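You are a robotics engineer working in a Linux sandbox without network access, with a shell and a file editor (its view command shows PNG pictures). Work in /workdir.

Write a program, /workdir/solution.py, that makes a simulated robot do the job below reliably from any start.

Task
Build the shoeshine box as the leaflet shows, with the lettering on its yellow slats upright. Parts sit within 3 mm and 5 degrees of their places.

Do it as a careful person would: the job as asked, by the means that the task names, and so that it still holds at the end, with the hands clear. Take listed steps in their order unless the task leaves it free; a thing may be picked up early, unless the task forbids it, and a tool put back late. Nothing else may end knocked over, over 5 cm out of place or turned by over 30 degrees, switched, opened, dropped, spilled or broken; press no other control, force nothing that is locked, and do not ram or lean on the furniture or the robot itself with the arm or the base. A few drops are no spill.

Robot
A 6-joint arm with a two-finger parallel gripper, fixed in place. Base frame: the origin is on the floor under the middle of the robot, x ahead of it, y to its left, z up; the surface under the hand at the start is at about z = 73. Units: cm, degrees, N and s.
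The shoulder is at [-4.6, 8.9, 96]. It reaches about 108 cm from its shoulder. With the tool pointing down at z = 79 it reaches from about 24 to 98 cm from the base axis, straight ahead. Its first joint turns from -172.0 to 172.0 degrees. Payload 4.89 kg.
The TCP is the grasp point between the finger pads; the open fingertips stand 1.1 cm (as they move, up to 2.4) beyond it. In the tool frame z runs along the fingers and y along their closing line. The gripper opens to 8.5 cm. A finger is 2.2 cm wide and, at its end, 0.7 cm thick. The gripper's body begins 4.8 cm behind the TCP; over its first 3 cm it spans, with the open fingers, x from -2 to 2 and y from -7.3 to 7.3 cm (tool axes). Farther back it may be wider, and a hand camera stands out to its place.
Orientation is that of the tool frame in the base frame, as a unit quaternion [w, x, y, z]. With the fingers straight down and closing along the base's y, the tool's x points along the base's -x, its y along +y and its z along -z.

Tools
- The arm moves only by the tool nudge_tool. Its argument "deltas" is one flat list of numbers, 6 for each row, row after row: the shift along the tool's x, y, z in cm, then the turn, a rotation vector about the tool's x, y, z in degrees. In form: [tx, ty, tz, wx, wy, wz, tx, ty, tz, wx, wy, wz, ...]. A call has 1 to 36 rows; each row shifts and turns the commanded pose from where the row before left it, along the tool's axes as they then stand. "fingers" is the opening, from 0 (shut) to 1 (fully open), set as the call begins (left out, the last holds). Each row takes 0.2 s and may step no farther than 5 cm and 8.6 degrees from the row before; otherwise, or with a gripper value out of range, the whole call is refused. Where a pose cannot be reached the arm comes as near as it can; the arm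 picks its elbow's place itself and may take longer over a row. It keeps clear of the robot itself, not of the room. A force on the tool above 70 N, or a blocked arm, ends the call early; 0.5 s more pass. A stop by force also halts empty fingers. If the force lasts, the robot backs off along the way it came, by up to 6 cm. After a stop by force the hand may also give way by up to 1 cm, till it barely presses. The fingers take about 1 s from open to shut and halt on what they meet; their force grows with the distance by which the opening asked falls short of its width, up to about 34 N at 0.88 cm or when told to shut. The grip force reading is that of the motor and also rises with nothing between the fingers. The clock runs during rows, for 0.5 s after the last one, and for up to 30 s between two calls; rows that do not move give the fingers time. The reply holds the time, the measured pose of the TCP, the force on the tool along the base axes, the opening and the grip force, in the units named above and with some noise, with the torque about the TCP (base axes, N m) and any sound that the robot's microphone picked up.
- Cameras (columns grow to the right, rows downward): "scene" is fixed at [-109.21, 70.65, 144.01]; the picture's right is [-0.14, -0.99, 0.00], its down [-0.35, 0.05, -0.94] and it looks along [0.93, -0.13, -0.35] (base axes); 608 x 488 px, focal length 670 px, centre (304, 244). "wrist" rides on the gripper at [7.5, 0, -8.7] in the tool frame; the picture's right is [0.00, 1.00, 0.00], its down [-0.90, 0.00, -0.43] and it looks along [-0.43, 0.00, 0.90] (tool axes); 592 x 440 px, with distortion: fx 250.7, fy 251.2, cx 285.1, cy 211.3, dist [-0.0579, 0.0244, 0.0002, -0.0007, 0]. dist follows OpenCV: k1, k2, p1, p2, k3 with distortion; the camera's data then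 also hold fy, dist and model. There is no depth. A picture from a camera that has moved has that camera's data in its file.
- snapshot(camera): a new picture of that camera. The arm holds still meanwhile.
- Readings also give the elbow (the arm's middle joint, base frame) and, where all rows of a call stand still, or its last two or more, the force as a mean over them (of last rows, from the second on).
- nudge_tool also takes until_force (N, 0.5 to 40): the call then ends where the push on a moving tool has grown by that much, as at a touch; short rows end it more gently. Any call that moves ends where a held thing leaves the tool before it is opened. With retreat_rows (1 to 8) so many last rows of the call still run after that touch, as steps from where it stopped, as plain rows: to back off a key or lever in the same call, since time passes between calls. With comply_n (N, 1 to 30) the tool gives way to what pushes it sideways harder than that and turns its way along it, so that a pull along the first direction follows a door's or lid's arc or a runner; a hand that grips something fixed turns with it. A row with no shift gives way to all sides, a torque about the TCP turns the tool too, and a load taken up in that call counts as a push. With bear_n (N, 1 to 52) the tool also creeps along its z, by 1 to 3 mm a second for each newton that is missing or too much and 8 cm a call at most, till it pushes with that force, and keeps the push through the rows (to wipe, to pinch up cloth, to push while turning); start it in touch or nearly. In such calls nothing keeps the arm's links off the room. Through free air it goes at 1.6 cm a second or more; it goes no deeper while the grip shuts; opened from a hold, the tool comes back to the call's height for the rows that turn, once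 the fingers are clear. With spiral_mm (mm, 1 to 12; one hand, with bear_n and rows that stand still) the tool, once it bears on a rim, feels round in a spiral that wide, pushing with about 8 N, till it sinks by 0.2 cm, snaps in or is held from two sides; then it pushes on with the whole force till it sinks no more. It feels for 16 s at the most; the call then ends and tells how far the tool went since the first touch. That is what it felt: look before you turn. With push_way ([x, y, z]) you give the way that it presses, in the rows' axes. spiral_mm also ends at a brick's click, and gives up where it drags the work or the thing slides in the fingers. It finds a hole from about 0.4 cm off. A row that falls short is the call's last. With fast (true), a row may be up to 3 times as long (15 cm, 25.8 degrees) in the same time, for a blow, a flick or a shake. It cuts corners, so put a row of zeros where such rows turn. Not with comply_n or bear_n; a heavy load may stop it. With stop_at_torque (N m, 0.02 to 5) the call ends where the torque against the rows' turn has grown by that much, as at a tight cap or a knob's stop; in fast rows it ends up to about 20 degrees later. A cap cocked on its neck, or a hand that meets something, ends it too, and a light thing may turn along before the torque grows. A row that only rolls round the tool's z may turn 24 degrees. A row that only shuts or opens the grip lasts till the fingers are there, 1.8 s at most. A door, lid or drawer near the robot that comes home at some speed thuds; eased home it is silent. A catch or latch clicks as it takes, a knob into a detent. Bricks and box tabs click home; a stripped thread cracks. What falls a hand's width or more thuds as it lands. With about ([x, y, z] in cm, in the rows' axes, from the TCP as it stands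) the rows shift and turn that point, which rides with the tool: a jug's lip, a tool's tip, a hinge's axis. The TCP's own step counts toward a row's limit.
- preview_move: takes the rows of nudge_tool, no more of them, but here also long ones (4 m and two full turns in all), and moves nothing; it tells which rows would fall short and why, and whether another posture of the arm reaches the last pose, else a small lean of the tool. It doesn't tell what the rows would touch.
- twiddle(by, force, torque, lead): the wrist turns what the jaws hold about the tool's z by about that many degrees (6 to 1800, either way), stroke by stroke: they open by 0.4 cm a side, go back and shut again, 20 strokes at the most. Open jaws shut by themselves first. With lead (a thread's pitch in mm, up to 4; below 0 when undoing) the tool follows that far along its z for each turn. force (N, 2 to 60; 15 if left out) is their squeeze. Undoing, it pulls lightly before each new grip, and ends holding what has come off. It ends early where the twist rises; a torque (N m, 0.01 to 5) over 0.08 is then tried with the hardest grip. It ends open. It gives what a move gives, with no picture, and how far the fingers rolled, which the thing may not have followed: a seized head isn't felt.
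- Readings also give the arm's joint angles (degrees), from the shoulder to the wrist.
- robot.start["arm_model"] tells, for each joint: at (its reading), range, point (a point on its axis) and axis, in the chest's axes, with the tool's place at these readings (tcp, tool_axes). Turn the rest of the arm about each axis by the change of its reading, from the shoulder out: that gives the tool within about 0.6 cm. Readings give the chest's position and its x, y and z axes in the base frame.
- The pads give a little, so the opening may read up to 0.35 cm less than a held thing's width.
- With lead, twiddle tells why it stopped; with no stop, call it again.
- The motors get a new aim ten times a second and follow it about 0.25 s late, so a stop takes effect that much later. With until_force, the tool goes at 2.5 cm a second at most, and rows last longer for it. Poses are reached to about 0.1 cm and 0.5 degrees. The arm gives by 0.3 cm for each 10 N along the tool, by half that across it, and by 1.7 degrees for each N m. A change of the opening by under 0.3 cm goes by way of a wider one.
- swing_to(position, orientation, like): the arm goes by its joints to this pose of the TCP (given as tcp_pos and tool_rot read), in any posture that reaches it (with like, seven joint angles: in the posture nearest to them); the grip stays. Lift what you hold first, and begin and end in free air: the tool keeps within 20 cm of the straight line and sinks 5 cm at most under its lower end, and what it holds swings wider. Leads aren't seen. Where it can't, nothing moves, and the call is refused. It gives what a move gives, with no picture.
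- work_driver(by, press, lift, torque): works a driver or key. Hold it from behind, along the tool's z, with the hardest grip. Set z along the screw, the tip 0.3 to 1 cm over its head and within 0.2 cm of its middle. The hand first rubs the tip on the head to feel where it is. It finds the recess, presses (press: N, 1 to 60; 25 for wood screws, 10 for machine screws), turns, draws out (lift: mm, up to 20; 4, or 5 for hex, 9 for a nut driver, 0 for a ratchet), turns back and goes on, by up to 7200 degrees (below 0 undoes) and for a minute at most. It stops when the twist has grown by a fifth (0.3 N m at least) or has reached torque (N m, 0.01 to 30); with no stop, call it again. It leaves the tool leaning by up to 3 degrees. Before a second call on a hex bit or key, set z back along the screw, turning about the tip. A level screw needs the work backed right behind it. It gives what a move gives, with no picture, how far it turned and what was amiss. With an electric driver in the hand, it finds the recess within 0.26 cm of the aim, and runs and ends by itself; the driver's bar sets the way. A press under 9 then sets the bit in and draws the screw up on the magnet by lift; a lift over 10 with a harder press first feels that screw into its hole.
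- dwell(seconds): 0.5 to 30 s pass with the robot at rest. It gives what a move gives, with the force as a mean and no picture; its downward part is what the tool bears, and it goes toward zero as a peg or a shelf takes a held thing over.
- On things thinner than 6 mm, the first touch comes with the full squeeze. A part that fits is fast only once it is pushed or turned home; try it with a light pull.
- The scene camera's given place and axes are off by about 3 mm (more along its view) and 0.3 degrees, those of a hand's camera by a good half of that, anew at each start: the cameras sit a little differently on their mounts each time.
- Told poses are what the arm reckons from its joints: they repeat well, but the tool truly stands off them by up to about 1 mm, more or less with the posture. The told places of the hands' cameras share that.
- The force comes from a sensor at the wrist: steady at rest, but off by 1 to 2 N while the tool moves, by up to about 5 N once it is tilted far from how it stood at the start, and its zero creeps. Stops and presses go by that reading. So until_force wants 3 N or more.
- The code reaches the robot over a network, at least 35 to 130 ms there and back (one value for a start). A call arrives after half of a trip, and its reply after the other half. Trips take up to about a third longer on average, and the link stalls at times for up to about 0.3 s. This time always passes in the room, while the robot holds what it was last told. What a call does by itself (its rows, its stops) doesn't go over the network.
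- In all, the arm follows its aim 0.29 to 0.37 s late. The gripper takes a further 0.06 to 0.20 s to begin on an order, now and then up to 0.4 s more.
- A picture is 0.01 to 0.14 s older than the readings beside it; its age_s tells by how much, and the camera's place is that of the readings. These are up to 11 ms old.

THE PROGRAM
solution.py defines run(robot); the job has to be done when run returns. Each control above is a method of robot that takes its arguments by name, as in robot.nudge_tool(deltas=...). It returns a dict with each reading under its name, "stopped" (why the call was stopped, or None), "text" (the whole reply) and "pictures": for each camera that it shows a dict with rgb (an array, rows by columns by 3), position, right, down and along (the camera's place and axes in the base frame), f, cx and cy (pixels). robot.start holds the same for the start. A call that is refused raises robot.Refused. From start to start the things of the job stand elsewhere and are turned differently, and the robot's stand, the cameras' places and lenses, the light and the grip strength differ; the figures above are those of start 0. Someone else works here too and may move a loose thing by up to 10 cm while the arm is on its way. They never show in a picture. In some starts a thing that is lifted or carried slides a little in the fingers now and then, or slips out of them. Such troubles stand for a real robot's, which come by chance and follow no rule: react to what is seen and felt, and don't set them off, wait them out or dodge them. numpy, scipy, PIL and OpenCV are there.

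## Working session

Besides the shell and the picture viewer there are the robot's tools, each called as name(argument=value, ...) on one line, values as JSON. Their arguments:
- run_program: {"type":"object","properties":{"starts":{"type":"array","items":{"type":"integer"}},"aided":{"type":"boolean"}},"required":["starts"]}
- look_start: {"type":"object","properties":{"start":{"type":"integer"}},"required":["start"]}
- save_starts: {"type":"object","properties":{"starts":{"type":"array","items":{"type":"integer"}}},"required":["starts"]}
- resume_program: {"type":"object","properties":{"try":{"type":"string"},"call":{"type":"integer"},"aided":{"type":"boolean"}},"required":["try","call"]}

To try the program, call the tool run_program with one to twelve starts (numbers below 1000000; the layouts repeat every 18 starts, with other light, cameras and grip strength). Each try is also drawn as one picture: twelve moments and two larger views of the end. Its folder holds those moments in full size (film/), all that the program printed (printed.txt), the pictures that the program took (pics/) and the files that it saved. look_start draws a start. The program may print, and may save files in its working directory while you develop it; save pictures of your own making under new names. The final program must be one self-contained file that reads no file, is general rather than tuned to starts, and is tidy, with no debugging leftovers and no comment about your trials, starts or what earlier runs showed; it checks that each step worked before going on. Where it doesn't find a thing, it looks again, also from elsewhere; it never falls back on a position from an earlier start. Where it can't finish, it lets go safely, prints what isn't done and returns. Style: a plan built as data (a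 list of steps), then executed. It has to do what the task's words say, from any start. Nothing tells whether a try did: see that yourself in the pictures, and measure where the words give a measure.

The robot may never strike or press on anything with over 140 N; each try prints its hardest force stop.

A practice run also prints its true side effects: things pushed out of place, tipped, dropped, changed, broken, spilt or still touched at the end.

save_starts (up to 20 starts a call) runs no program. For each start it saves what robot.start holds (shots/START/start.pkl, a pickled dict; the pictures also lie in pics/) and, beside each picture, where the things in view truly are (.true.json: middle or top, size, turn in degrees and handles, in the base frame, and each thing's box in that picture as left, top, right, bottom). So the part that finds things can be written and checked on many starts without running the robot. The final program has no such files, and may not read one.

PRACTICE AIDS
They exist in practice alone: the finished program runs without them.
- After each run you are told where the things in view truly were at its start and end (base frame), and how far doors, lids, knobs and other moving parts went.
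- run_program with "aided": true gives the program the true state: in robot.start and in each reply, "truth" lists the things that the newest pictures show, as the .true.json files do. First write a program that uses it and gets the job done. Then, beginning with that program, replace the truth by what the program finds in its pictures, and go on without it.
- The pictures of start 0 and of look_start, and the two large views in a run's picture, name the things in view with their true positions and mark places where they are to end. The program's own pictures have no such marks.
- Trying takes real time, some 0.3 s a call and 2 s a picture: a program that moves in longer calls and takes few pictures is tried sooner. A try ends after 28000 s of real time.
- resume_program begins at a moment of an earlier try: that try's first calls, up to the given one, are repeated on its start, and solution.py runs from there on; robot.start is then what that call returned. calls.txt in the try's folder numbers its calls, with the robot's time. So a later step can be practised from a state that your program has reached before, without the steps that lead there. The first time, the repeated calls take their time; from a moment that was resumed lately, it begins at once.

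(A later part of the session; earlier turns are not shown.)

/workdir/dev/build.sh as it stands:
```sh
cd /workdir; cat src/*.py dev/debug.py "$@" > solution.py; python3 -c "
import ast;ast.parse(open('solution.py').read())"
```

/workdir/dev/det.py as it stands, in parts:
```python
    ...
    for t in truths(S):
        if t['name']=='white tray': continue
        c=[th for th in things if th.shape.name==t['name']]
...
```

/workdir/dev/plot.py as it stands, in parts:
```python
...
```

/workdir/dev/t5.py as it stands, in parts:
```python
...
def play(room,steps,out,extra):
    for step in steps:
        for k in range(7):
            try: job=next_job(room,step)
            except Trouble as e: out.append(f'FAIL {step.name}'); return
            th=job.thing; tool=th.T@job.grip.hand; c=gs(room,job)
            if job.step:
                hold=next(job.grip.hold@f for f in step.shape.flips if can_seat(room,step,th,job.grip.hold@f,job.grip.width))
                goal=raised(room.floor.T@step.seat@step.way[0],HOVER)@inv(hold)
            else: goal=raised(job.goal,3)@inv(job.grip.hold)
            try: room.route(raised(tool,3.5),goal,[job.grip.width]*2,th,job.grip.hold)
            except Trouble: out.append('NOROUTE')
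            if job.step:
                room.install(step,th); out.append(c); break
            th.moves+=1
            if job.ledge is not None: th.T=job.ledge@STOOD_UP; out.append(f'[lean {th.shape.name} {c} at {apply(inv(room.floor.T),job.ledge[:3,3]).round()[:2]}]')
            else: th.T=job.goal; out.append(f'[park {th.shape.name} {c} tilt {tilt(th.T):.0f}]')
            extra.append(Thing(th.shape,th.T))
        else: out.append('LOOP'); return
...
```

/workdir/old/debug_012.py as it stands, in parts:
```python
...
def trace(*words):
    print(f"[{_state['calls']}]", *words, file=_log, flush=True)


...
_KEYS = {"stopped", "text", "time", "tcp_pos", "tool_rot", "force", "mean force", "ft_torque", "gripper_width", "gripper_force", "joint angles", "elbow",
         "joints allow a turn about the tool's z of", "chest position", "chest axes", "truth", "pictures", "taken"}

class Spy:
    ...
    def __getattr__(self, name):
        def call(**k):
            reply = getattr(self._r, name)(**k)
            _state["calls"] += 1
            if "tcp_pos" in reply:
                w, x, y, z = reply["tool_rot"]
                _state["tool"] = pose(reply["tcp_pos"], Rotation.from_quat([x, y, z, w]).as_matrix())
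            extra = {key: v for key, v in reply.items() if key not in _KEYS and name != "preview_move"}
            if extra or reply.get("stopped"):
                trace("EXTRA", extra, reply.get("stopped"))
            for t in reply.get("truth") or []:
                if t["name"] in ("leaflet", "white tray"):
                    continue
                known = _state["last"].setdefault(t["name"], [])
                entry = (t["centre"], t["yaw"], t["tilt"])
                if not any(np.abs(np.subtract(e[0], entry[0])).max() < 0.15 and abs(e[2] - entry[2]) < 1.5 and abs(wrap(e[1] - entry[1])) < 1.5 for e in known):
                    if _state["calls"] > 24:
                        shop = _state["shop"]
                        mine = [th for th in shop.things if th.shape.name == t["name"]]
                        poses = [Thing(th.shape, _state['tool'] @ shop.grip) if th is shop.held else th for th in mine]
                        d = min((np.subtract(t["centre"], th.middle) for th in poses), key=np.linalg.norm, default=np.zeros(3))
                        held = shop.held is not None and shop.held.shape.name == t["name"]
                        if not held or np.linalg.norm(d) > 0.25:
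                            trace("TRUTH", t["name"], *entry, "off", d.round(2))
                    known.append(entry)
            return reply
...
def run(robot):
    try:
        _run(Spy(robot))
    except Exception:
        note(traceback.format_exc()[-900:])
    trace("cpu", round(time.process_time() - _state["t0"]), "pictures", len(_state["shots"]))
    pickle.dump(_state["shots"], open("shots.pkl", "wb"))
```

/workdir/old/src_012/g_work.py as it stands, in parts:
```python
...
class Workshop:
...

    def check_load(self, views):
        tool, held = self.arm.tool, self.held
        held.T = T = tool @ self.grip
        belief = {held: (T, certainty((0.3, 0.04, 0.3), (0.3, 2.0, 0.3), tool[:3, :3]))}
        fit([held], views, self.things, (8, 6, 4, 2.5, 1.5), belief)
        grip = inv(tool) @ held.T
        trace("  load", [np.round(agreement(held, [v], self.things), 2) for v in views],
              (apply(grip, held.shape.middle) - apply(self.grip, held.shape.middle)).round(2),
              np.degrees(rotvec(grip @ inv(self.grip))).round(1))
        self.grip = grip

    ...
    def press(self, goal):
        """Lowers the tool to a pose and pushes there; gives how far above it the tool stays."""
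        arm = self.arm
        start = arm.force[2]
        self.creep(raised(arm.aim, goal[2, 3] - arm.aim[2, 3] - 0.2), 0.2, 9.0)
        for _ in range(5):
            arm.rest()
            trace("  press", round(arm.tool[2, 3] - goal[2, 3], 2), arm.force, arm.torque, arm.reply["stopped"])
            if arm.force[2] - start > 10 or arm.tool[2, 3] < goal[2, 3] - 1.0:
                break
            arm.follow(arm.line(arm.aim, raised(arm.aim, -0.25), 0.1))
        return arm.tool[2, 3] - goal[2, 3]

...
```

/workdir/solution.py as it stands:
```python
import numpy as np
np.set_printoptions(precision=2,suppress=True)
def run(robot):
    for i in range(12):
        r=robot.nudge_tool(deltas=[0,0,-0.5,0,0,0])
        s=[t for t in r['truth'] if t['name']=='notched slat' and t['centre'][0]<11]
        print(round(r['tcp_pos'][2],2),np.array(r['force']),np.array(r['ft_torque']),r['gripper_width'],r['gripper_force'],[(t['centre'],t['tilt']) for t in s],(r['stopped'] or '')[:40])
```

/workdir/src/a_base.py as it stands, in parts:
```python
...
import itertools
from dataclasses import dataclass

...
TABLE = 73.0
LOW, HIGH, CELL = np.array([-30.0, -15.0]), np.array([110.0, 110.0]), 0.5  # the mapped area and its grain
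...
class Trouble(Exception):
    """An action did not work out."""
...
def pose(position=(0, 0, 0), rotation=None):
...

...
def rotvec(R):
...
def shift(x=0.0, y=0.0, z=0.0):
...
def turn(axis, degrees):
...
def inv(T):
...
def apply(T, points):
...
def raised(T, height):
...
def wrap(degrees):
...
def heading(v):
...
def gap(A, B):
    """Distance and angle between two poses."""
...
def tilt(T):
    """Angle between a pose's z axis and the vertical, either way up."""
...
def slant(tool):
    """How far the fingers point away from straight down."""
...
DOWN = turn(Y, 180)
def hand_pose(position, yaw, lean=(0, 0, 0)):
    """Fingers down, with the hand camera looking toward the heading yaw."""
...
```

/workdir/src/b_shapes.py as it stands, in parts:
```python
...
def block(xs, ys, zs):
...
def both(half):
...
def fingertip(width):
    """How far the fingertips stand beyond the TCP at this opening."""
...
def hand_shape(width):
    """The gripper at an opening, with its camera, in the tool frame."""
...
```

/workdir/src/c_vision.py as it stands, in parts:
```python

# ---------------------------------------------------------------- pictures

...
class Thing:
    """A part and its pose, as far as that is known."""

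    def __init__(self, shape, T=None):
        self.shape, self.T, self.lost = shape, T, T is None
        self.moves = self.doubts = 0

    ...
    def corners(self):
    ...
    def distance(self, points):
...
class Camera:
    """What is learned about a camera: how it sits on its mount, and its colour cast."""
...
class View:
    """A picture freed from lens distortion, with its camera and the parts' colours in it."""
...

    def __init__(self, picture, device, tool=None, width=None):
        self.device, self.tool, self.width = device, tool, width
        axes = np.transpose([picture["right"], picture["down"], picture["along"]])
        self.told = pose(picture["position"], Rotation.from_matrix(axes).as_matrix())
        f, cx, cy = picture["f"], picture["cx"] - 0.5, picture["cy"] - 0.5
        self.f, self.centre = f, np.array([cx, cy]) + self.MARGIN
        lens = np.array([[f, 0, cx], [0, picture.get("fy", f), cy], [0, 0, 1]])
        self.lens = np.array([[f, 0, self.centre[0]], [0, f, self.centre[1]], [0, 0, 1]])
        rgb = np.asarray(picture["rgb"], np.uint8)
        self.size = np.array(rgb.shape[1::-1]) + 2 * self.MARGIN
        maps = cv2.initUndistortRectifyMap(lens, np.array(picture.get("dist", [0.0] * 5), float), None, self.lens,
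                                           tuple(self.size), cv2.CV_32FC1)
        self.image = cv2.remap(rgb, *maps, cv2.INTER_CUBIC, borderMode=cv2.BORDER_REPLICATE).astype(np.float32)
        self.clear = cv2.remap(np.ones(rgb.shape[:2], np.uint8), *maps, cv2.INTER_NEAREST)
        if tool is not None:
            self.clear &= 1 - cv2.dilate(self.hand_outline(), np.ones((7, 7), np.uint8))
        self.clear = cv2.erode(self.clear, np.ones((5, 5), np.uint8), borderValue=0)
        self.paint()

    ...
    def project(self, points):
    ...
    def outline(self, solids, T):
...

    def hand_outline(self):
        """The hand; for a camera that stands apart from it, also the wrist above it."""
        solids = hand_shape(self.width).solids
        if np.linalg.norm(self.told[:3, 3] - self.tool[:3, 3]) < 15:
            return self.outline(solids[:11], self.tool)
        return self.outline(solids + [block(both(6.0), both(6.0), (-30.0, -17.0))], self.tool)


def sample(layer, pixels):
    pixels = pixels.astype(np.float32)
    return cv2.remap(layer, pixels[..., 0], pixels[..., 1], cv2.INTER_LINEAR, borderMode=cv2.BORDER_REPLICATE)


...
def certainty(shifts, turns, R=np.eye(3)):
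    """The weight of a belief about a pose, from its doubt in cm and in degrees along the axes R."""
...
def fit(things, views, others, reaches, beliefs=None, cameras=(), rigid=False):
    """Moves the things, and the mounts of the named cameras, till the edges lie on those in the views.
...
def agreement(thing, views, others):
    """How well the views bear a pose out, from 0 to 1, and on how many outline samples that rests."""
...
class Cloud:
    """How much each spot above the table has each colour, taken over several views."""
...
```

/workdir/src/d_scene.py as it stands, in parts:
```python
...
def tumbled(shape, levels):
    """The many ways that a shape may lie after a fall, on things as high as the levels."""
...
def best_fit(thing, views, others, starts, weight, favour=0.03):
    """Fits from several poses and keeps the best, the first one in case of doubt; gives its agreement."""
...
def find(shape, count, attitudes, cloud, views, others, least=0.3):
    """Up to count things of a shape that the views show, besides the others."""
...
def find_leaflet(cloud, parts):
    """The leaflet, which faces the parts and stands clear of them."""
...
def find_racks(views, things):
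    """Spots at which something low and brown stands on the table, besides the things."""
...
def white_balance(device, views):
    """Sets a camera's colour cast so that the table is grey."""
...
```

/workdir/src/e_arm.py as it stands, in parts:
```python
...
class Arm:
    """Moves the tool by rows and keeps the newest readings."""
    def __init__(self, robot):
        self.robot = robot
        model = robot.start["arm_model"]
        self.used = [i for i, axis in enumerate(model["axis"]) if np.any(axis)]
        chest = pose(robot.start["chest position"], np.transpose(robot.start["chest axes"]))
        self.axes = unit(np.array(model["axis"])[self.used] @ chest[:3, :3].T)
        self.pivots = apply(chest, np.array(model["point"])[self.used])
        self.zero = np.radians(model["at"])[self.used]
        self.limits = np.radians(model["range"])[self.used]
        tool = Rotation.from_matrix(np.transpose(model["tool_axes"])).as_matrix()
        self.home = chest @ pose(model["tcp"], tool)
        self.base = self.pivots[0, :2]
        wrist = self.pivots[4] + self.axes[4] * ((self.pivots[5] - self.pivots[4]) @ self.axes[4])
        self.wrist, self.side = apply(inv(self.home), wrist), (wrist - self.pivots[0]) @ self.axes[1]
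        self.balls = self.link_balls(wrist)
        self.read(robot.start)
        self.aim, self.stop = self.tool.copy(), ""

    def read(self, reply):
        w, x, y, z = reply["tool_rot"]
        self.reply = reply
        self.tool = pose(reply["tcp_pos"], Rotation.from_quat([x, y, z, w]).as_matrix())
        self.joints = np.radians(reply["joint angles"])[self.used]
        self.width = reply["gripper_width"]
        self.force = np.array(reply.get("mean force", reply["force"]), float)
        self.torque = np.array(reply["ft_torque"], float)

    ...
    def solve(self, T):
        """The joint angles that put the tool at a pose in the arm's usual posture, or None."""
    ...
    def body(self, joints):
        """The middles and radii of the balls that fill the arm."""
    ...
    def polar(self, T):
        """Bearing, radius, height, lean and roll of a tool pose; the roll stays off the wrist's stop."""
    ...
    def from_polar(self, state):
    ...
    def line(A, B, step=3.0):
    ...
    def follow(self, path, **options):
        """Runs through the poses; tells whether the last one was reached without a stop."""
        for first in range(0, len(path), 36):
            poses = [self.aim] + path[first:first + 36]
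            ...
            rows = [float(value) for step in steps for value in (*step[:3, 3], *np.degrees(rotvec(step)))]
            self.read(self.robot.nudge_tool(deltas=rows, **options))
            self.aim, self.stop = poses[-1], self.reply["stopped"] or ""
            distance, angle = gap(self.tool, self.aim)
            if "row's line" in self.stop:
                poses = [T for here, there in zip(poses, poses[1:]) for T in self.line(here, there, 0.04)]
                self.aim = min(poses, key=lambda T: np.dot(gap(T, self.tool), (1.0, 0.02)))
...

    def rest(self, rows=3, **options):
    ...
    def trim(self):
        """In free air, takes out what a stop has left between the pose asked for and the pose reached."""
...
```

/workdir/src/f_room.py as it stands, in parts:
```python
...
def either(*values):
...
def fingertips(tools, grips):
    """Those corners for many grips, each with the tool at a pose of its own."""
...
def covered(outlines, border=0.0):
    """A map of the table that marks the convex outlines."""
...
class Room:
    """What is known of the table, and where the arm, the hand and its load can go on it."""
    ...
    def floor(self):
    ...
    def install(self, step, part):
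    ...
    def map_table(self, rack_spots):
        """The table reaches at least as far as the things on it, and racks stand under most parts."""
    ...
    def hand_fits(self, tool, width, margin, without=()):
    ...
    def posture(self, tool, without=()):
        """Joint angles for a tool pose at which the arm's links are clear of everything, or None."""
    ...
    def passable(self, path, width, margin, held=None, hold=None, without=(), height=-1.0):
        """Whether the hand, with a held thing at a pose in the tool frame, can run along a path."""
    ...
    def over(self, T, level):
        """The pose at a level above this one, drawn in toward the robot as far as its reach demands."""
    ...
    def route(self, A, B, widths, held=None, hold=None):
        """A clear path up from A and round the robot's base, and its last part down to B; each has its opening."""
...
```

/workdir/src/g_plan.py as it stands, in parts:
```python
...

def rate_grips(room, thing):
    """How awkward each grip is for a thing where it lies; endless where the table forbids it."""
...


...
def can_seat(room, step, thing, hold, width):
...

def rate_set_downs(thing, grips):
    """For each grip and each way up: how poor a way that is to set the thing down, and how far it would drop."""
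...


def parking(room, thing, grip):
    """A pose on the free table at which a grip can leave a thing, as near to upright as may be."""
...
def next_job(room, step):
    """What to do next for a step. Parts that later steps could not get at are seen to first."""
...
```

```bash
cd /workdir && cat > src/h_hand.py <<'E'


# ---------------------------------------------------------------- the hand

class Hand:
    """Moves the gripper through the room, and keeps track of what it holds and how."""

    def __init__(self, arm, room):
        self.arm, self.room = arm, room
        self.held = self.grip = None

    def move(self, path, **options):
        """Runs along a path; tells whether its end was reached."""
        arm, held = self.arm, self.held
        arrived = arm.follow(path, **options)
        if held:
            if "left the tool" in arm.stop:
                arm.rest()
            held.T = arm.tool @ self.grip.hold
            if arm.width < 0.25:
                self.held, held.lost = None, True
                raise Trouble(f"the {held.shape.name} slipped out of the fingers")
            if abs(arm.width - self.grip.width) > 0.8:
                self.grip.width, self.grip.bite = arm.width, 0.0
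                raise Trouble(f"the {held.shape.name} turned in the fingers")
        return arrived

    def go(self, T, step=3.0):
        return self.move(self.arm.line(self.arm.aim, T, step) + [T])

    def creep(self, T, step=0.5, force=6.0):
        """Moves in a line till the hand gets there or touches something."""
        return self.move(self.arm.line(self.arm.aim, T, step), until_force=force)

    def open(self, width):
        if abs(min(width, 8.5) - self.arm.width) > 0.2:
            self.move([self.arm.aim], fingers=min(1.0, width / 8.5))

    def travel(self, T, opening=8.5):
        """Goes to a pose by a clear way, and feels its way down to it."""
        arm = self.arm
        load = (self.held, self.grip.hold) if self.held else ()
        across, down = self.room.route(arm.aim, T, (arm.width, arm.width if load else opening), *load)
        if not self.move(across):
            raise Trouble("the arm was stopped on its way")
        if not load:
            self.open(opening)
        if not self.move(down + [T], until_force=9.0):
            raise Trouble("the hand met something on its way")
        arm.trim()

    def align(self, T, point):
        """Brings a point that rides with the tool to where it is at the pose T, as seen from above."""
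        arm = self.arm
        arrived = self.move(arm.line(arm.aim, T, 0.5) + [T], until_force=6.0)
        for _ in range(3):
            miss = apply(T, point) - apply(arm.tool, point)
            if arrived and np.linalg.norm(miss[:2]) > 0.05:
                self.move([pose(0.8 * miss) @ arm.aim] * 2)
        return arrived

    def press(self, goal):
        """Lowers the tool to a pose and pushes there; gives how far above it the tool stays."""
        arm = self.arm
        self.move([arm.aim] * 3)
        idle, push = arm.force[2], 0.0
        for _ in range(14):
            above = arm.aim[2, 3] - goal[2, 3]
            if above > 0.4 and push < 3:
                self.creep(raised(arm.aim, -above - 0.2), 0.2, 9.0)
                self.move([arm.aim] * 3)
            else:
                deeper = raised(arm.aim, -0.25)
                self.move(arm.line(arm.aim, deeper, 0.1) + [deeper] * 3)
            push = arm.force[2] - idle
            if push > 10 or arm.tool[2, 3] < goal[2, 3] - 1.0:
                break
        return arm.tool[2, 3] - goal[2, 3]

    def close_on(self, thing, grip):
        """Shuts the fingers on a thing that lies between them."""
        arm = self.arm
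        arm.follow([arm.aim], fingers=0.0)
        arm.rest()
        if not -0.85 < arm.width - grip.width < 0.5 or arm.width < 0.25:
            self.open(grip.opening)
            raise Trouble(f"the fingers missed the {thing.shape.name}")
        miss = inv(arm.tool) @ thing.T @ grip.hand
        self.held = thing
        self.grip = replace(grip, hold=shift(x=miss[0, 3], z=miss[2, 3]) @ grip.hold, width=arm.width,
                            bite=grip.bite - miss[2, 3])

    def release(self, spread=0.9):
        """Opens the fingers and draws them back."""
        self.held = None
        self.open(self.arm.width + spread)
        self.back_off()

    def back_off(self):
        arm = self.arm
        for T in (arm.aim @ shift(z=-6), arm.aim @ shift(z=-4), raised(arm.aim, 3)):
            if arm.solve(T) is not None:
                self.go(T, 1.5)
                break
E
cat > src/i_eyes.py <<'E'


# ---------------------------------------------------------------- the eyes

# Where the hand camera looks at the whole table from: bearing, radius and roll against the bearing.
SURVEYS = [[(15, 52, 0), (40, 52, 0), (65, 52, 0), (90, 54, 0), (95, 76, -90), (77, 76, -90), (59, 76, -90),
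            (41, 76, -90), (23, 70, -90), (30, 66, 110), (62, 72, 110)],
           [(100, 62, 70), (78, 82, 45), (52, 82, 45), (26, 80, 45), (5, 58, 70), (25, 44, -130), (50, 44, -130),
            (75, 50, -130)]]

# The agreement with a picture that a part has at least when it is where it is thought to be.
SURE = {PANEL: 0.3, SOLE: 0.35, HEEL: 0.35, FLOOR: 0.35, TOP: 0.45, SLAT: 0.5, NOTCHED: 0.5, DIVIDER: 0.5}


def level(floor, doubt):
    """The belief that the floor board lies flat on the table, about where it is."""
    return (pose([*floor.T[:2, 3], TABLE + 0.8]) @ turn(Z, heading(floor.T[:3, 0])),
            certainty((doubt, doubt, 0.02), (0.1, 0.1, 5 * doubt)))


class Eyes:
    """Keeps what is known of the room in step with the pictures."""

    def __init__(self, robot, hand):
        self.robot, self.hand, self.arm, self.room = robot, hand, hand.arm, hand.room
        self.cameras = {"wrist": Camera(), "scene": Camera()}

    def look(self, camera="wrist"):
        picture = self.robot.snapshot(camera=camera)["pictures"][camera]
        return View(picture, self.cameras[camera], self.arm.tool, self.arm.width, self.arm.body(self.arm.joints))

    def look_twice(self):
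        return [self.look(), self.look("scene")]

    def tour(self, poses):
        """Views from as many of the poses as the arm can get to."""
        arm, hand, views = self.arm, self.hand, []
        load = (hand.held, hand.grip.hold) if hand.held else ()
        hang = arm.tool[2, 3] - hand.held.corners[:, 2].min() if load else 0.0
        for T in poses:
            for T in (self.room.over(T, T[2, 3] + hang + extra) for extra in (0, 5, 10)):
                if self.room.passable([T], arm.width if load else 8.5, 2.2, *load):
                    across, down = self.room.route(arm.aim, T, (arm.width, arm.width if load else 8.5), *load)
                    if not hand.move(across + down + [T]):
                        raise Trouble("the arm was stopped on its way")
                    if not load:
                        hand.open(8.5)
                    views.append(self.look())
                    break
        return views

    def sweep(self, stations):
        return self.tour([self.arm.from_polar([bearing, radius, TABLE + 31, 0, 0, 0, bearing + roll])
                          for bearing, radius, roll in stations])

    def circle(self, point, radius=6.0, height=22.0):
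        """Views of a point from four sides."""
        swing = self.arm.swing(hand_pose(point, 0))
        rolls = np.array([-135, -45, 45, 135]) * (-1 if self.arm.polar(self.arm.aim)[6] > swing else 1)
        return self.tour([pose([*point[:2], TABLE + height]) @ turn(Z, swing + roll) @ shift(x=-radius) @ DOWN
                          for roll in rolls])

    def survey(self):
        """Finds all things, and learns how the cameras sit and where the table is free."""
        room, wrist, scene, views = self.room, self.cameras["wrist"], self.cameras["scene"], []
        for stations in SURVEYS:
            if len(room.things) <= len(room.parts):
                views += self.sweep(stations)
                white_balance(wrist, views)
                cloud = Cloud(views)
                for shape, (_, usual) in STOCK.items():
                    self.recognise(shape, usual + (tumbled(shape, (0, 1.5)) if stations is SURVEYS[1] else []),
                                   cloud, views, 0.3)
                if room.leaflet.lost and room.things:
                    room.leaflet = find_leaflet(cloud, room.things) or room.leaflet
        if room.floor.lost:
            raise Trouble("the floor board is not to be found")
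        parts = room.loose + [room.floor]
        beliefs = {wrist: (np.eye(4), certainty(0.3, 0.2)), room.floor: level(room.floor, 10.0)}
        fit(parts, views, room.things, (3, 2, 1.5, 1.5), beliefs, [wrist])
        room.map_table(find_racks(views, room.things))
        view = self.look("scene")
        white_balance(scene, [view])
        beliefs = {part: (part.T, certainty(0.02, 0.1)) for part in parts} | {scene: (np.eye(4), certainty(0.5, 0.4))}
        fit(parts, [view], room.things, (12, 9, 6, 4, 3, 2, 1.5), beliefs, [scene])

    def recognise(self, shape, attitudes, cloud, views, least):
        """Gives the lost parts of a shape the poses at which the views show such parts."""
        room = self.room
        lost = [part for part in room.parts if part.lost and part.shape is shape and part not in room.built.values()]
        for part, found in zip(lost, find(shape, len(lost), attitudes, cloud, views, room.things, least) if lost else []):
            part.T, part.lost = max((found.T @ flip for flip in shape.flips), key=lambda T: round(T[2, 2], 1)), False

    def rating(self, thing, views, others, enough=25):
        """The best agreement in any view that shows enough of a thing; None if no view does."""
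        return max((value for value, count in (agreement(thing, [view], others) for view in views) if count >= enough),
                   default=None)

    def confirm(self, thing, views, doubt=0.15):
        """Brings a thing's pose up to date; it counts as lost unless the views show it there."""
        fit([thing], views, self.room.things, (6, 4, 2.5, 1.5), {thing: (thing.T, certainty(doubt, 8 * doubt))})
        if (self.rating(thing, views, self.room.things, 15) or 0.0) < SURE[thing.shape] / (1 + thing.doubts / 2):
            thing.lost, thing.doubts = True, thing.doubts + 1
            raise Trouble(f"the {thing.shape.name} is not where it was")

    def check_loose(self, views, point, reach):
        """Follows the loose things near a point that have shifted, and marks those that are gone."""
        for thing in self.room.loose:
            if thing is not self.hand.held and thing.distance([point])[0] < reach:
                trial, others = Thing(thing.shape, thing.T), [other for other in self.room.things if other is not thing]
                before = self.rating(trial, views, others, 45)
                if before is not None and before < 1.3 * SURE[thing.shape]:
                    fit([trial], views, others, (8, 6, 4, 2.5, 1.5), {trial: (thing.T, certainty(0.4, 4.0))})
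                    after = self.rating(trial, views, others) or 0.0
                    if after > max(1.3 * before, SURE[thing.shape]):
                        thing.T = trial.T
                    elif max(before, after) < 0.6 * SURE[thing.shape] / (1 + thing.doubts):
                        thing.lost, thing.doubts = True, thing.doubts + 1

    def fit_box(self, views, move=np.eye(4), doubt=0.15):
        """Where the views show the box, starting from a move of it, and how well they bear that out."""
        box = [Thing(part.shape, move @ part.T) for part in self.room.box]
        others = [thing for thing in self.room.things if thing not in self.room.box]
        reaches = [reach for reach in (12, 9, 6, 4, 2.5, 1.5) if reach < 45 * doubt]
        fit(box, views, others, reaches, {box[0]: level(box[0], doubt)}, rigid=True)
        values, counts = np.transpose([agreement(part, views, others + box) for part in box])
        return values @ counts / max(1, counts.sum()), counts.sum(), box[0].T

    def put_box(self, T):
        self.room.floor.T, self.room.floor.lost = T, False
        for step, part in self.room.built.items():
            self.room.install(step, part)

    def check_box(self, views):
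        """Follows the box; tells whether it is about where it was."""
        for doubt in (0.15, 0.6):
            value, count, T = self.fit_box(views, doubt=doubt)
            if count < 40:
                return not self.room.floor.lost
            if value > 0.42 / (1 + self.room.floor.doubts / 2):
                self.put_box(T)
                return True
        self.room.floor.lost = True
        return False

    def find_box(self, views, cloud):
        """Finds a box that was moved, by an end panel or else by its floor board."""
        room = self.room
        marks = [part for part in room.box if part.shape is PANEL] or [room.floor]
        others = [thing for thing in room.things if thing not in room.box]
        moves = [found.T @ flip @ inv(mark.T) for mark in marks for flip in mark.shape.flips
                 for found in find(mark.shape, len(marks), STOCK[mark.shape][1], cloud, views, others, 0.2)]
        results = [self.fit_box(views, move, 0.5) for move in [np.eye(4)] + moves]
        value, _, T = max(results, key=lambda result: result[0] - gap(result[2], room.floor.T)[1] / 3000)
        if value > 0.3:
            room.floor.doubts += gap(T, room.floor.T)[0] < 0.2
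            self.put_box(T)

    def review(self, views, point, reach, least):
        """Checks all that lies near a point against the views, and searches them for what is lost."""
        room = self.room
        low, high = np.maximum(LOW, point[:2] - reach), np.minimum(HIGH, point[:2] + reach)
        if not self.check_box(views):
            self.find_box(views, Cloud(views, low, high))
        self.check_loose(views, point, reach)
        heights = [part.corners[:, 2].max() - TABLE for part in room.box if part.distance([point])[0] < reach / 2]
        for shape in dict.fromkeys(part.shape for part in room.parts if part.lost and part is not room.floor):
            alike = [thing for thing in room.things if thing.shape.colours[0] == shape.colours[0]]
            cloud = Cloud(views, low, high, alike)
            self.recognise(shape, STOCK[shape][1], cloud, views, max(least, 0.7))
            self.recognise(shape, STOCK[shape][1] + tumbled(shape, np.arange(0, max(heights + [0]) + 2, 1.6)),
                           cloud, views, least)

    def search(self, shape, point=None):
        """Looks round a point and round each lost part's last place, then at the whole table if need be."""
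        def lost():
            return [part for part in self.room.parts
                    if part.lost and (part.shape in (shape, FLOOR) or part.doubts < 4 and part.T is not None)]

        views, places = [], [] if point is None else [point]
        for place in places + [part.middle for part in lost() if part.T is not None]:
            if place is point or lost() and all(np.linalg.norm((place - other)[:2]) > 7 for other in places):
                places.append(place)
                views += self.circle(place)
                self.review(views[-4:], place, 23.0, 0.45)
        for stations in SURVEYS:
            if lost():
                views += self.sweep(stations)
                self.review(views, np.r_[(LOW + HIGH) / 2, TABLE], 75.0, 0.3)
        for part in lost():
            part.doubts += 2
        for part in lost():
            if part.shape in (shape, FLOOR) and not any(other.shape is part.shape for other in self.room.loose):
                raise Trouble(f"the {part.shape.name} is not to be found")

    def check_load(self, views):
        """Finds how the held part lies in the fingers by now."""
        held, grip, tool = self.hand.held, self.hand.grip, self.arm.tool
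        wide, tips = grip.width > 2.5, shift(z=fingertip(grip.width))
        weight = certainty((0.3, 0.07 if wide else 0.04, 0.3), (1.2, 2.0, 2.0) if wide else (0.3, 2.0, 0.3), tool[:3, :3])
        slides = [shift(z=z) for z in np.arange(0, max(grip.bite, 0) + 0.4, 0.7)]
        twists = [turn(Y, degrees) for degrees in either(8, 16, 28)] + [shift(x=x) for x in either(1.2, 2.5)]
        twists += [turn(X, degrees) for degrees in either(9, 18, 28)] * wide
        quality, T = 0.0, tool @ grip.hold
        for changes in (slides, [slide @ twist for slide in slides[::2] for twist in twists]):
            if quality < 1.35 * SURE[held.shape]:
                starts = [tool @ tips @ change @ inv(tips) @ grip.hold for change in changes]
                value = best_fit(held, views, self.room.things, starts, weight)
                if value > max(0.2, quality + 0.08):
                    quality, T = value, held.T
        held.T, hold = T, inv(tool) @ T
        grip.bite -= (inv(tips) @ hold @ inv(grip.hold) @ tips)[2, 3]
        grip.hold = hold

    def seat(self, step, views):
        """Where a step's seat is, going by the parts that guide the new one into it."""
        room = self.room
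        guides = [part for part in room.box if part.shape in step.guides]
        trials = [Thing(part.shape, part.T) for part in guides]
        fit(trials, views, [thing for thing in room.things if thing not in guides], (2.5, 1.5),
            {trials[0]: (trials[0].T, certainty((0.08, 0.08, 0.03), (0.1, 0.1, 0.4)))}, rigid=True)
        return trials[0].T @ inv(guides[0].T) @ room.floor.T @ step.seat

    def sits(self, step, part, views):
        """Whether the views show a part in its seat. The part gets the pose at which they show it."""
        seat = self.room.floor.T @ step.seat
        part.T = seat
        views = [view for view in views if agreement(part, [view], self.room.things)[1] > 12]
        best_fit(part, views or [self.look()], self.room.things, [raised(seat, up) for up in (0, 0.7, 1.4)],
                 certainty(0.2, 2.0), 0.08)
        return (np.linalg.norm(part.middle - apply(seat, part.shape.middle)) < 0.3 and gap(part.T, seat)[1] < 4.5
                and (self.rating(part, views, self.room.things, 15) or 0.0) > 0.8 * SURE[part.shape])
E
cat > src/j_work.py <<'E'


# ---------------------------------------------------------------- the work

class Workshop:
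    """Carries out the steps of the plan, and puts right what goes wrong."""

    def __init__(self, robot):
        self.arm = Arm(robot)
        self.room = Room(self.arm)
        self.hand = Hand(self.arm, self.room)
        self.eyes = Eyes(robot, self.hand)
        self.origin = None

    def approach(self, thing, grip):
        """Brings the open fingers to just before a thing, looking at it twice on the way."""
        room, hand, eyes = self.room, self.hand, self.eyes
        tool = thing.T @ grip.hand
        perches = [tool @ shift(z=-11), room.over(tool @ shift(z=-5), tool[2, 3] + 10), tool @ shift(z=-5)]
        perch, opening = next(((T, opening) for opening in (8.5, grip.opening) for T in perches
                               if room.passable([T], opening, 0.5)), (perches[-1], grip.opening))
        hand.travel(perch, opening)
        views = [eyes.look()]
        eyes.confirm(thing, views)
        eyes.check_loose(views, thing.middle, 8.0)
        if any(part.lost and part.doubts == 1 for part in room.parts) or gap(tool, thing.T @ grip.hand)[0] > 0.4:
            raise Trouble(f"things have shifted about the {thing.shape.name}")
        hand.open(grip.opening)
        hand.go(thing.T @ grip.hand @ shift(z=-5))
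        eyes.confirm(thing, [eyes.look()], 0.08)

    def pick(self, thing, grip):
        arm, hand = self.arm, self.hand
        self.approach(thing, grip)
        tool = thing.T @ grip.hand
        tool = raised(tool, max(0.0, TABLE + 0.1 - fingertips(tool[None], [grip])[..., 2].min()))
        if not (hand.creep(tool @ shift(z=-0.9)) and hand.creep(tool, 0.2, 4.0)):
            hand.go(arm.aim @ shift(z=-0.1))
        try:
            if -(inv(tool) @ arm.tool)[2, 3] > min(0.6 * grip.bite, grip.bite - 0.22):
                raise Trouble(f"the fingers met something beside the {thing.shape.name}")
            hand.close_on(thing, grip)
        except Trouble:
            self.room.bumps += [*apply(arm.tool, block([0], both(grip.opening / 2 + 0.3), [fingertip(grip.opening)]))]
            raise
        self.origin, bite = thing.T, hand.grip.bite
        hand.go(next(T for T in (raised(arm.aim, up) for up in (6, 4.5, 3.5, 0)) if arm.solve(T) is not None), 1.0)
        self.eyes.check_load(self.eyes.look_twice())
        if hand.grip.bite < 0.5 * bite - 0.1:
            raise Trouble(f"the {thing.shape.name} slid in the fingers")

    def lower(self, goal, beyond=0.3):
        """Brings the held part down to a pose, till it touches."""
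        hand, thing = self.hand, self.hand.held
        tool = goal @ inv(hand.grip.hold)
        if not 0 < (self.arm.aim - tool)[2, 3] < 7 or gap(tool, raised(self.arm.aim, (tool - self.arm.aim)[2, 3]))[0] > 1:
            hand.travel(raised(tool, 3.5))
            self.eyes.check_load(self.eyes.look_twice())
            tool = goal @ inv(hand.grip.hold)
        tool = raised(tool, max(0.0, TABLE + 0.1 - fingertips(tool[None], [hand.grip])[..., 2].min()))
        if not self.room.hand_fits(tool, hand.grip.width + 0.6, 0.0, [thing]) or self.room.posture(tool, [thing]) is None:
            raise Trouble(f"the hand has no room to set the {thing.shape.name} down")
        above = pose([*tool[:2, 3], self.arm.aim[2, 3]], tool[:3, :3])
        if not (hand.align(above, apply(hand.grip.hold, thing.shape.middle))
                and hand.creep(raised(self.arm.aim, (tool - above)[2, 3] + 0.7))
                and hand.creep(raised(self.arm.aim, -0.7 - beyond), 0.1, 3.0)):
            hand.go(raised(self.arm.aim, 0.05))

    def set_down(self, goal):
        """Leaves the held part at a pose, or where it comes to rest from there."""
        thing = self.hand.held
        self.lower(goal)
        self.hand.release()
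        thing.T, thing.moves = goal, thing.moves + 1
        try:
            self.eyes.confirm(thing, [self.eyes.look()], 0.25)
        except Trouble:
            thing.doubts = 0

    def stand_up(self, goal, ledge):
        """Leans the held slat on a ledge and pushes its foot in, till it stands upright."""
        room, hand, eyes, slat = self.room, self.hand, self.eyes, self.hand.held
        ledge, goal = inv(room.floor.T) @ ledge, inv(room.floor.T) @ goal
        self.hover(goal, 3.0)
        self.lower(room.floor.T @ goal, 0.0)
        hand.release(0.7)
        slat.T = room.floor.T @ ledge @ LEANED
        hand.travel(room.floor.T @ ledge @ PUSH[0], PUSH_OPENING)
        views = [eyes.look()]
        eyes.check_box(views)
        eyes.confirm(slat, views, 0.4)
        before, behind, pushed = (room.floor.T @ ledge @ T for T in PUSH)
        if not hand.creep(behind, force=4.0):
            room.racks |= covered([apply(behind, block(both(1.1), both(4.0), [0]))])
            raise Trouble("the fingers met something beside the floor board")
        hand.creep(pushed, 0.15, 5.0)
        hand.go(self.arm.aim @ shift(x=1.0, z=-0.2), 0.3)
        hand.go(before)
        slat.T = room.floor.T @ ledge @ STOOD_UP
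        eyes.confirm(slat, [eyes.look()], 0.25)

    def hover(self, goal, height):
        """Holds the part above a pose on the box, and measures both; gives the views."""
        room, hand, eyes = self.room, self.hand, self.eyes
        for _ in range(3):
            tool = raised(room.floor.T @ goal, height) @ inv(hand.grip.hold)
            hand.travel(tool)
            views = eyes.look_twice()
            eyes.check_load(views)
            if not eyes.check_box(views[:1]):
                eyes.search(FLOOR)
            elif gap(tool, raised(room.floor.T @ goal, height) @ inv(hand.grip.hold))[0] < 1.5:
                return views
        raise Trouble("the box and the part do not keep still")

    def insert(self, step):
        """Brings the held part into its seat and lets go of it."""
        arm, room, hand, eyes, part = self.arm, self.room, self.hand, self.eyes, self.hand.held
        for offset in (shift(), shift(), shift(x=0.17), shift(x=-0.17), shift(y=0.17), shift(y=-0.17)):
            flip = next((flip for flip in part.shape.flips
                         if can_seat(room, step, part, hand.grip.hold @ flip, hand.grip.width - 0.2)), None)
            if flip is None:
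                raise Trouble(f"the {part.shape.name} cannot reach its seat as it is held")
            hand.grip.hold = hand.grip.hold @ flip
            views = self.hover(step.seat @ step.way[0], HOVER)
            seat = eyes.seat(step, views[:1]) @ offset
            entry, *way, goal = (seat @ T @ inv(hand.grip.hold) for T in step.way + [np.eye(4)])
            if hand.align(entry, apply(hand.grip.hold, [0, 0, part.shape.corners[:, 2].min()])):
                fix = arm.aim @ inv(entry)
                if all(hand.creep(fix @ T, 0.25, 12.0) for T in way):
                    height = hand.press(goal)
                    hand.go(raised(arm.aim, 0.3))
                    if -0.6 < height < 0.25 or eyes.sits(step, part, eyes.look_twice()):
                        break
            hand.go(raised(arm.aim, max(0.0, (entry - arm.aim)[2, 3]) + 1.0), 0.5)
        else:
            raise Trouble(f"the {part.shape.name} does not go into its seat")
        hand.release()
        part.T = seat
        views = eyes.look_twice()
        eyes.check_box(views[:1])
        if not (eyes.sits(step, part, views) or eyes.sits(step, part, eyes.circle(part.middle, 9.0, 25.0))):
            part.lost = True
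            raise Trouble(f"the {part.shape.name} does not sit in its place")
        room.install(step, part)

    def do(self, job):
        self.pick(job.thing, job.grip)
        if job.step:
            self.insert(job.step)
        elif job.ledge is not None:
            self.stand_up(job.goal, job.ledge)
        else:
            goal = parking(self.room, job.thing, self.hand.grip)
            self.set_down(job.goal if goal is None else goal)

    def let_go(self):
        """Frees the hand: a held part goes back, or to the free table, or else straight down."""
        arm, room, hand, part = self.arm, self.room, self.hand, self.hand.held
        if not part:
            hand.back_off()
        for choose in (lambda: self.origin, lambda: parking(room, part, hand.grip)):
            try:
                if hand.held and (goal := choose()) is not None:
                    self.set_down(goal)
            except Trouble as trouble:
                note(trouble)
        if hand.held:
            hand.creep(raised(arm.aim, TABLE - part.corners[:, 2].min() - 0.3), 0.3, 4.0)
            part.lost = True
            hand.release()

    def carry_out(self, step):
        """Works till a step is done; tells whether it is."""
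        troubles, scene = 0, None
        for _ in range(24):
            if step in self.room.built or troubles > 9:
                break
            try:
                if scene is not None:
                    self.let_go()
                self.eyes.search(step.shape, scene)
                scene = None
                self.do(next_job(self.room, step))
            except Trouble as trouble:
                note(f"{step.name}: {trouble}")
                troubles, scene = troubles + 1, self.arm.tool[:3, 3]
        return step in self.room.built

    def inspect(self):
        """Looks at the box from all sides; parts that are not in their places count as loose again."""
        room, eyes = self.room, self.eyes
        views = eyes.circle(room.floor.middle, 13.0, 25.0) + [eyes.look("scene")]
        if not eyes.check_box(views[:-1]):
            eyes.search(FLOOR)
            return False
        for step, part in list(room.built.items()):
            if eyes.sits(step, part, views):
                room.install(step, part)
            else:
                note(f"{step.name}: it is not in its place")
                part.lost = True
                del room.built[step]
        return len(room.built) == len(PLAN)

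    def withdraw(self):
        try:
            if self.hand.held or self.arm.tool[2, 3] < TABLE + 20:
                self.let_go()
            self.hand.travel(self.room.over(self.arm.home, TABLE + 32))
        except Trouble as trouble:
            note(trouble)


def run(robot):
    shop = Workshop(robot)
    try:
        shop.eyes.survey()
        for _ in range(3):
            if not all(shop.carry_out(step) for step in PLAN) or shop.inspect():
                break
    except Trouble as trouble:
        note(trouble)
    shop.withdraw()
    undone = [step.name for step in PLAN if step not in shop.room.built]
    note("Not done: " + ", ".join(undone) if undone else "The shoeshine box is built.")
E
python3 - <<'E'
p='/workdir/src/a_base.py'; s=open(p).read()
s=s.replace("from dataclasses import dataclass","from dataclasses import dataclass, replace"); open(p,'w').write(s)
p='/workdir/src/c_vision.py'; s=open(p).read()
s=s.replace("def __init__(self, picture, device, tool=None, width=None):","def __init__(self, picture, device, tool, width, body=((), ())):")
s=s.replace('''        if tool is not None:
            self.clear &= 1 - cv2.dilate(self.hand_outline(), np.ones((7, 7), np.uint8))
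''','''        self.clear &= 1 - cv2.dilate(self.robot_outline(body), np.ones((7, 7), np.uint8))
''')
a=s.index("    def hand_outline"); b=s.index("def sample(")
s=s[:a]+'''    def robot_outline(self, body):
        """The fingers; for a camera that stands apart from them, the whole hand and the balls that fill the arm."""
        solids = hand_shape(self.width).solids
        if np.linalg.norm(self.told[:3, 3] - self.tool[:3, 3]) < 15:
            return self.outline(solids[:11], self.tool)
        mask = self.outline(solids, self.tool)
        for middle, radius in zip(*body):
            pixel, local = self.project(middle)
            cv2.circle(mask, np.rint(pixel).astype(int).tolist(), int(self.f * radius / max(local[2], 10)), 1, -1)
        return mask


'''+s[b:]
open(p,'w').write(s)
p='/workdir/src/e_arm.py'; s=open(p).read()
s=s.replace('''        for first in range(0, len(path), 36):''','''        self.stop = ""
        for first in range(0, len(path), 36):''')
s=s.replace('''            self.read(self.robot.nudge_tool(deltas=rows, **options))
''','''            try:
                self.read(self.robot.nudge_tool(deltas=rows, **options))
            except self.robot.Refused as refusal:
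                raise Trouble(f"a move was refused: {refusal}") from refusal
''')
open(p,'w').write(s)
E
cat > dev/debug.py <<'E'


# ================= development hooks
import pickle, time, traceback
np.set_printoptions(precision=2, suppress=True, linewidth=200)
_log, _moves = open("log.txt", "w"), open("moves.txt", "w")
_state = dict(calls=0, last={}, shots=[], t0=time.process_time(), shop=None)


def trace(*words):
    print(f"[{_state['calls']}]", *words, file=_log, flush=True)


def note(*words):
    trace("NOTE", *words)
    print(*words, flush=True)


_KEYS = {"stopped", "text", "time", "tcp_pos", "tool_rot", "force", "mean force", "ft_torque", "gripper_width", "gripper_force", "joint angles", "elbow",
         "joints allow a turn about the tool's z of", "chest position", "chest axes", "truth", "pictures", "taken"}


class Spy:
    def __init__(self, robot):
        self._r = robot
        self.start, self.Refused = robot.start, robot.Refused

    def __getattr__(self, name):
        def call(**k):
            reply = getattr(self._r, name)(**k)
            _state["calls"] += 1
            if "tcp_pos" in reply:
                w, x, y, z = reply["tool_rot"]
                _state["tool"] = pose(reply["tcp_pos"], Rotation.from_quat([x, y, z, w]).as_matrix())
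                print(_state["calls"], reply["time"], len(k.get("deltas", [])) // 6, {a: round(b, 2) for a, b in k.items() if a != "deltas"}, reply["tcp_pos"], reply.get("mean force", reply["force"]),
                      reply["ft_torque"], reply["gripper_width"], (reply["stopped"] or "")[:45], file=_moves, flush=True)
            extra = {key: v for key, v in reply.items() if key not in _KEYS and name != "preview_move" and not key.startswith("stopped")}
            if extra or reply.get("stopped"):
                trace("STOP", extra or "", (reply.get("stopped") or "")[:50], reply.get("tcp_pos"), reply.get("force"))
            for t in reply.get("truth") or []:
                if t["name"] in ("leaflet", "white tray"):
                    continue
                known = _state["last"].setdefault(t["name"], [])
                entry = (t["centre"], t["yaw"], t["tilt"])
                if not any(np.abs(np.subtract(e[0], entry[0])).max() < 0.25 and abs(e[2] - entry[2]) < 2.5 and abs(wrap(e[1] - entry[1])) < 2.5 for e in known):
                    shop = _state["shop"]
                    if shop.room.table.any():
                        mine = [th for th in shop.room.things if th.shape.name == t["name"]]
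                        poses = [Thing(th.shape, _state['tool'] @ shop.hand.grip.hold) if th is shop.hand.held else th for th in mine]
                        d = min((np.subtract(t["centre"], th.middle) for th in poses), key=np.linalg.norm, default=np.ones(3) * 99)
                        if np.linalg.norm(d) > 0.25 and np.abs(d - _state.get("d", 0)).max() > 0.25:
                            trace("TRUTH", t["name"], *entry, "off", d.round(2))
                        _state["d"] = d
                    known.append(entry)
            return reply
        return call


def _wrap(owner, name, before=None, after=None):
    inner = getattr(owner, name) if not isinstance(owner, dict) else owner[name]

    def outer(*a, **k):
        memo = before(*a, **k) if before else None
        result = None
        try:
            result = inner(*a, **k)
            return result
        finally:
            if after:
                after(memo, result, *a, **k)
    owner.__setitem__(name, outer) if isinstance(owner, dict) else setattr(owner, name, outer)


def _delta(A, B, shape):
    return (apply(B, shape.middle) - apply(A, shape.middle)).round(2), np.degrees(rotvec(B @ inv(A))).round(1)


def _q(thing, views):
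    return [(round(float(q), 2), n) for q, n in (agreement(thing, [v], _state["shop"].room.things) for v in views)]


def _save(memo, view, eyes, camera="wrist"):
    _state["shots"].append(dict(call=_state["calls"], camera=camera, told=view.told, f=view.f, centre=view.centre, tool=view.tool, width=view.width,
                                jpg=cv2.imencode(".jpg", np.uint8(view.image.clip(0, 255)), [cv2.IMWRITE_JPEG_QUALITY, 96])[1], clear=np.packbits(view.clear),
                                mount=view.device.mount.copy(), balance=view.device.balance.copy(),
                                things=[(t.shape.name, t.T.copy(), t is eyes.hand.held) for t in eyes.room.things]))
    _state.setdefault("states", {})[_state["calls"]] = _dump()


def _dump():
    shop = _state["shop"]
    room, hand = shop.room, shop.hand
    return dict(parts=[(p.shape.name, p.T, p.lost, p.moves, p.doubts) for p in room.parts], leaflet=room.leaflet.T, bumps=list(room.bumps),
                built={s.name: room.parts.index(p) for s, p in room.built.items()}, aim=shop.arm.aim, origin=shop.origin,
                held=hand.held and (room.parts.index(hand.held), dict(vars(hand.grip))))


def _job(memo, job, room, step):
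    if job:
        trace(step.name, "JOB", "insert" if job.step else "lean" if job.ledge is not None else "park", job.thing.shape.name, job.thing.middle.round(1), "tilt", round(tilt(job.thing.T)),
              "cost", round(job.grip.cost, 1), "w", job.grip.width, round(job.grip.opening, 1), "slant", round(slant(job.thing.T @ job.grip.hand)), f"{time.process_time() - memo:.0f}s")


_wrap(Workshop, "__init__", after=lambda m, r, shop, robot: _state.update(shop=shop))
_wrap(Eyes, "look", after=_save)
_wrap(globals(), "next_job", lambda *a: time.process_time(), _job)
_wrap(Eyes, "confirm", lambda e, th, *a: th.T, lambda T, r, e, th, views, *a: trace("  confirm", th.shape.name, _q(th, views), *_delta(T, th.T, th.shape)))
_wrap(Eyes, "check_load", lambda e, v: e.hand.grip.hold, lambda H, r, e, views: trace("  load", _q(e.hand.held, views), *_delta(H, e.hand.grip.hold, e.hand.held.shape), "bite", round(e.hand.grip.bite, 2)))
_wrap(Eyes, "fit_box", after=lambda m, r, e, *a, **k: (r[0] < 0.55 or gap(r[2], e.room.floor.T)[0] > 0.15) and trace("  box", round(r[0], 2), r[1], *_delta(e.room.floor.T, r[2], FLOOR)))
_wrap(Eyes, "sits", after=lambda m, r, e, step, part, views: trace("  sits", step.name, r, _q(part, views), *_delta(e.room.floor.T @ step.seat, part.T, part.shape)))
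_wrap(Eyes, "check_loose", lambda e, *a: [(p, p.T) for p in e.room.loose],
      lambda m, r, e, views, *a: [trace("  loose", p.shape.name, p.lost, _q(p, views), *_delta(T, p.T, p.shape)) for p, T in m if p.lost or p.T is not T])
_wrap(Eyes, "recognise", lambda e, *a: [p for p in e.room.parts if p.lost],
      lambda m, r, e, shape, att, cloud, views, least: [trace("  found", p.shape.name, p.middle.round(1), round(heading(p.T[:3, 0])), "up", p.T[2, :3].round(2), round(agreement(p, views, e.room.things)[0], 2))
                                                        for p in m if not p.lost and e.room.table.any()])
_wrap(Eyes, "survey", after=lambda m, r, e: trace("survey", len(e.room.things), [(c.mount[:3, 3].round(2), np.degrees(rotvec(c.mount)).round(2)) for c in e.cameras.values()]))
_wrap(Hand, "press", after=lambda m, r, hand, goal: trace("  press", r is not None and round(r, 2), hand.arm.force, hand.arm.torque))
_wrap(Hand, "close_on", after=lambda m, r, hand, th, grip: trace("  closed", hand.arm.width, hand.arm.force, (inv(th.T @ grip.hand) @ hand.arm.tool)[:3, 3].round(2)))
for _name in ("set_down", "stand_up", "let_go", "inspect"):
    _wrap(Workshop, _name, lambda *a, _name=_name: trace(" ", _name))
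_run = run


def run(robot):
    try:
        _run(Spy(robot))
    except Exception:
        note(traceback.format_exc()[-900:])
    trace("cpu", round(time.process_time() - _state["t0"]), "pictures", len(_state["shots"]))
    pickle.dump(_state["shots"], open("shots.pkl", "wb"))
    room = _state["shop"].room
    pickle.dump((_state["states"], room.table, room.racks, {k: (c.mount, c.balance) for k, c in _state["shop"].eyes.cameras.items()}), open("states.pkl", "wb"))
E
sh dev/build.sh; python3 -m pyflakes solution.py 2>&1 | head; df -h /workdir | tail -1; du -sh runs
```

```text
python3.13: No module named pyflakes
/dev/vda        252G  2.4G   79G   3% /
774M	runs
```

```bash
cd /workdir && python3 - <<'E'
p='/workdir/src/i_eyes.py'; s=open(p).read()
s=s.replace('''        for T in poses:
            for T in (self.room.over(T, T[2, 3] + hang + extra) for extra in (0, 5, 10)):''','''        for wish in poses:
            for T in [self.room.over(wish, wish[2, 3] + hang + extra) for extra in (0, 5, 10)]:''')
s=s.replace('''        """Follows the loose things near a point that have shifted, and marks those that are gone."""
''','''        """Follows the loose things near a point and marks those that are gone; tells whether all kept still."""
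        still = True
''').replace('''                        thing.T = trial.T
''','''                        still, thing.T = still and gap(thing.T, trial.T)[0] < 0.3, trial.T
''').replace('''                        thing.lost, thing.doubts = True, thing.doubts + 1

    def fit_box''','''                        still, thing.lost, thing.doubts = False, True, thing.doubts + 1
        return still

    def fit_box''')
s=s.replace('''        if not self.check_box(views):
            self.find_box(views, Cloud(views, low, high))
''','''        if not self.check_box(views) or np.linalg.norm((room.floor.middle - point)[:2]) < 12:
            self.find_box(views, Cloud(views, low, high))
''').replace('''        if value > 0.3:
            room.floor.doubts += gap(T, room.floor.T)[0] < 0.2
''','''        if value > 0.3:
            room.floor.doubts += room.floor.lost and gap(T, room.floor.T)[0] < 0.2
''')
open(p,'w').write(s)
p='/workdir/src/j_work.py'; s=open(p).read()
s=s.replace('''        eyes.check_loose(views, thing.middle, 8.0)
        if any(part.lost and part.doubts == 1 for part in room.parts) or gap(tool, thing.T @ grip.hand)[0] > 0.4:''','''        if not eyes.check_loose(views, thing.middle, 8.0) or gap(tool, thing.T @ grip.hand)[0] > 0.4:''')
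s=s.replace("            hand.grip.hold = hand.grip.hold @ flip\n","            hand.grip.hold, self.origin = hand.grip.hold @ flip, self.origin @ flip\n")
s=s.replace('''        for offset in (shift(), shift(), shift(x=0.17), shift(x=-0.17), shift(y=0.17), shift(y=-0.17)):
''','''        for attempt, offset in enumerate([(0, 0)] * 3 + [(0.17, 0), (-0.17, 0), (0, 0.17), (0, -0.17)]):
            if attempt == 2:
                eyes.search(FLOOR, room.floor.middle)
''').replace("views[:1]) @ offset","views[:1]) @ shift(*offset)")
s=s.replace('''                self.do(next_job(self.room, step))
''','''                seated = [part for part in self.room.loose if in_seat(self.room, step, part)]
                if seated:
                    self.room.install(step, seated[0])
                else:
                    self.do(next_job(self.room, step))
''')
open(p,'w').write(s)
p='/workdir/src/i_eyes.py'; s=open(p).read()
s=s.replace('''        return (np.linalg.norm(part.middle - apply(seat, part.shape.middle)) < 0.3 and gap(part.T, seat)[1] < 4.5
                and (self''','''        return (in_seat(self.room, step, part)
                and (self''')
open(p,'w').write(s)
p='/workdir/src/g_plan.py'; s=open(p).read()
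s=s.replace('''def rate_grips(''','''def in_seat(room, step, part):
    seat = room.floor.T @ step.seat
    return (part.shape is step.shape and np.linalg.norm(part.middle - apply(seat, part.shape.middle)) < 0.3
            and any(gap(part.T @ flip, seat)[1] < 4.5 for flip in part.shape.flips))


def rate_grips(''')
open(p,'w').write(s)
E
sh dev/build.sh
```

```text
(no output)
```

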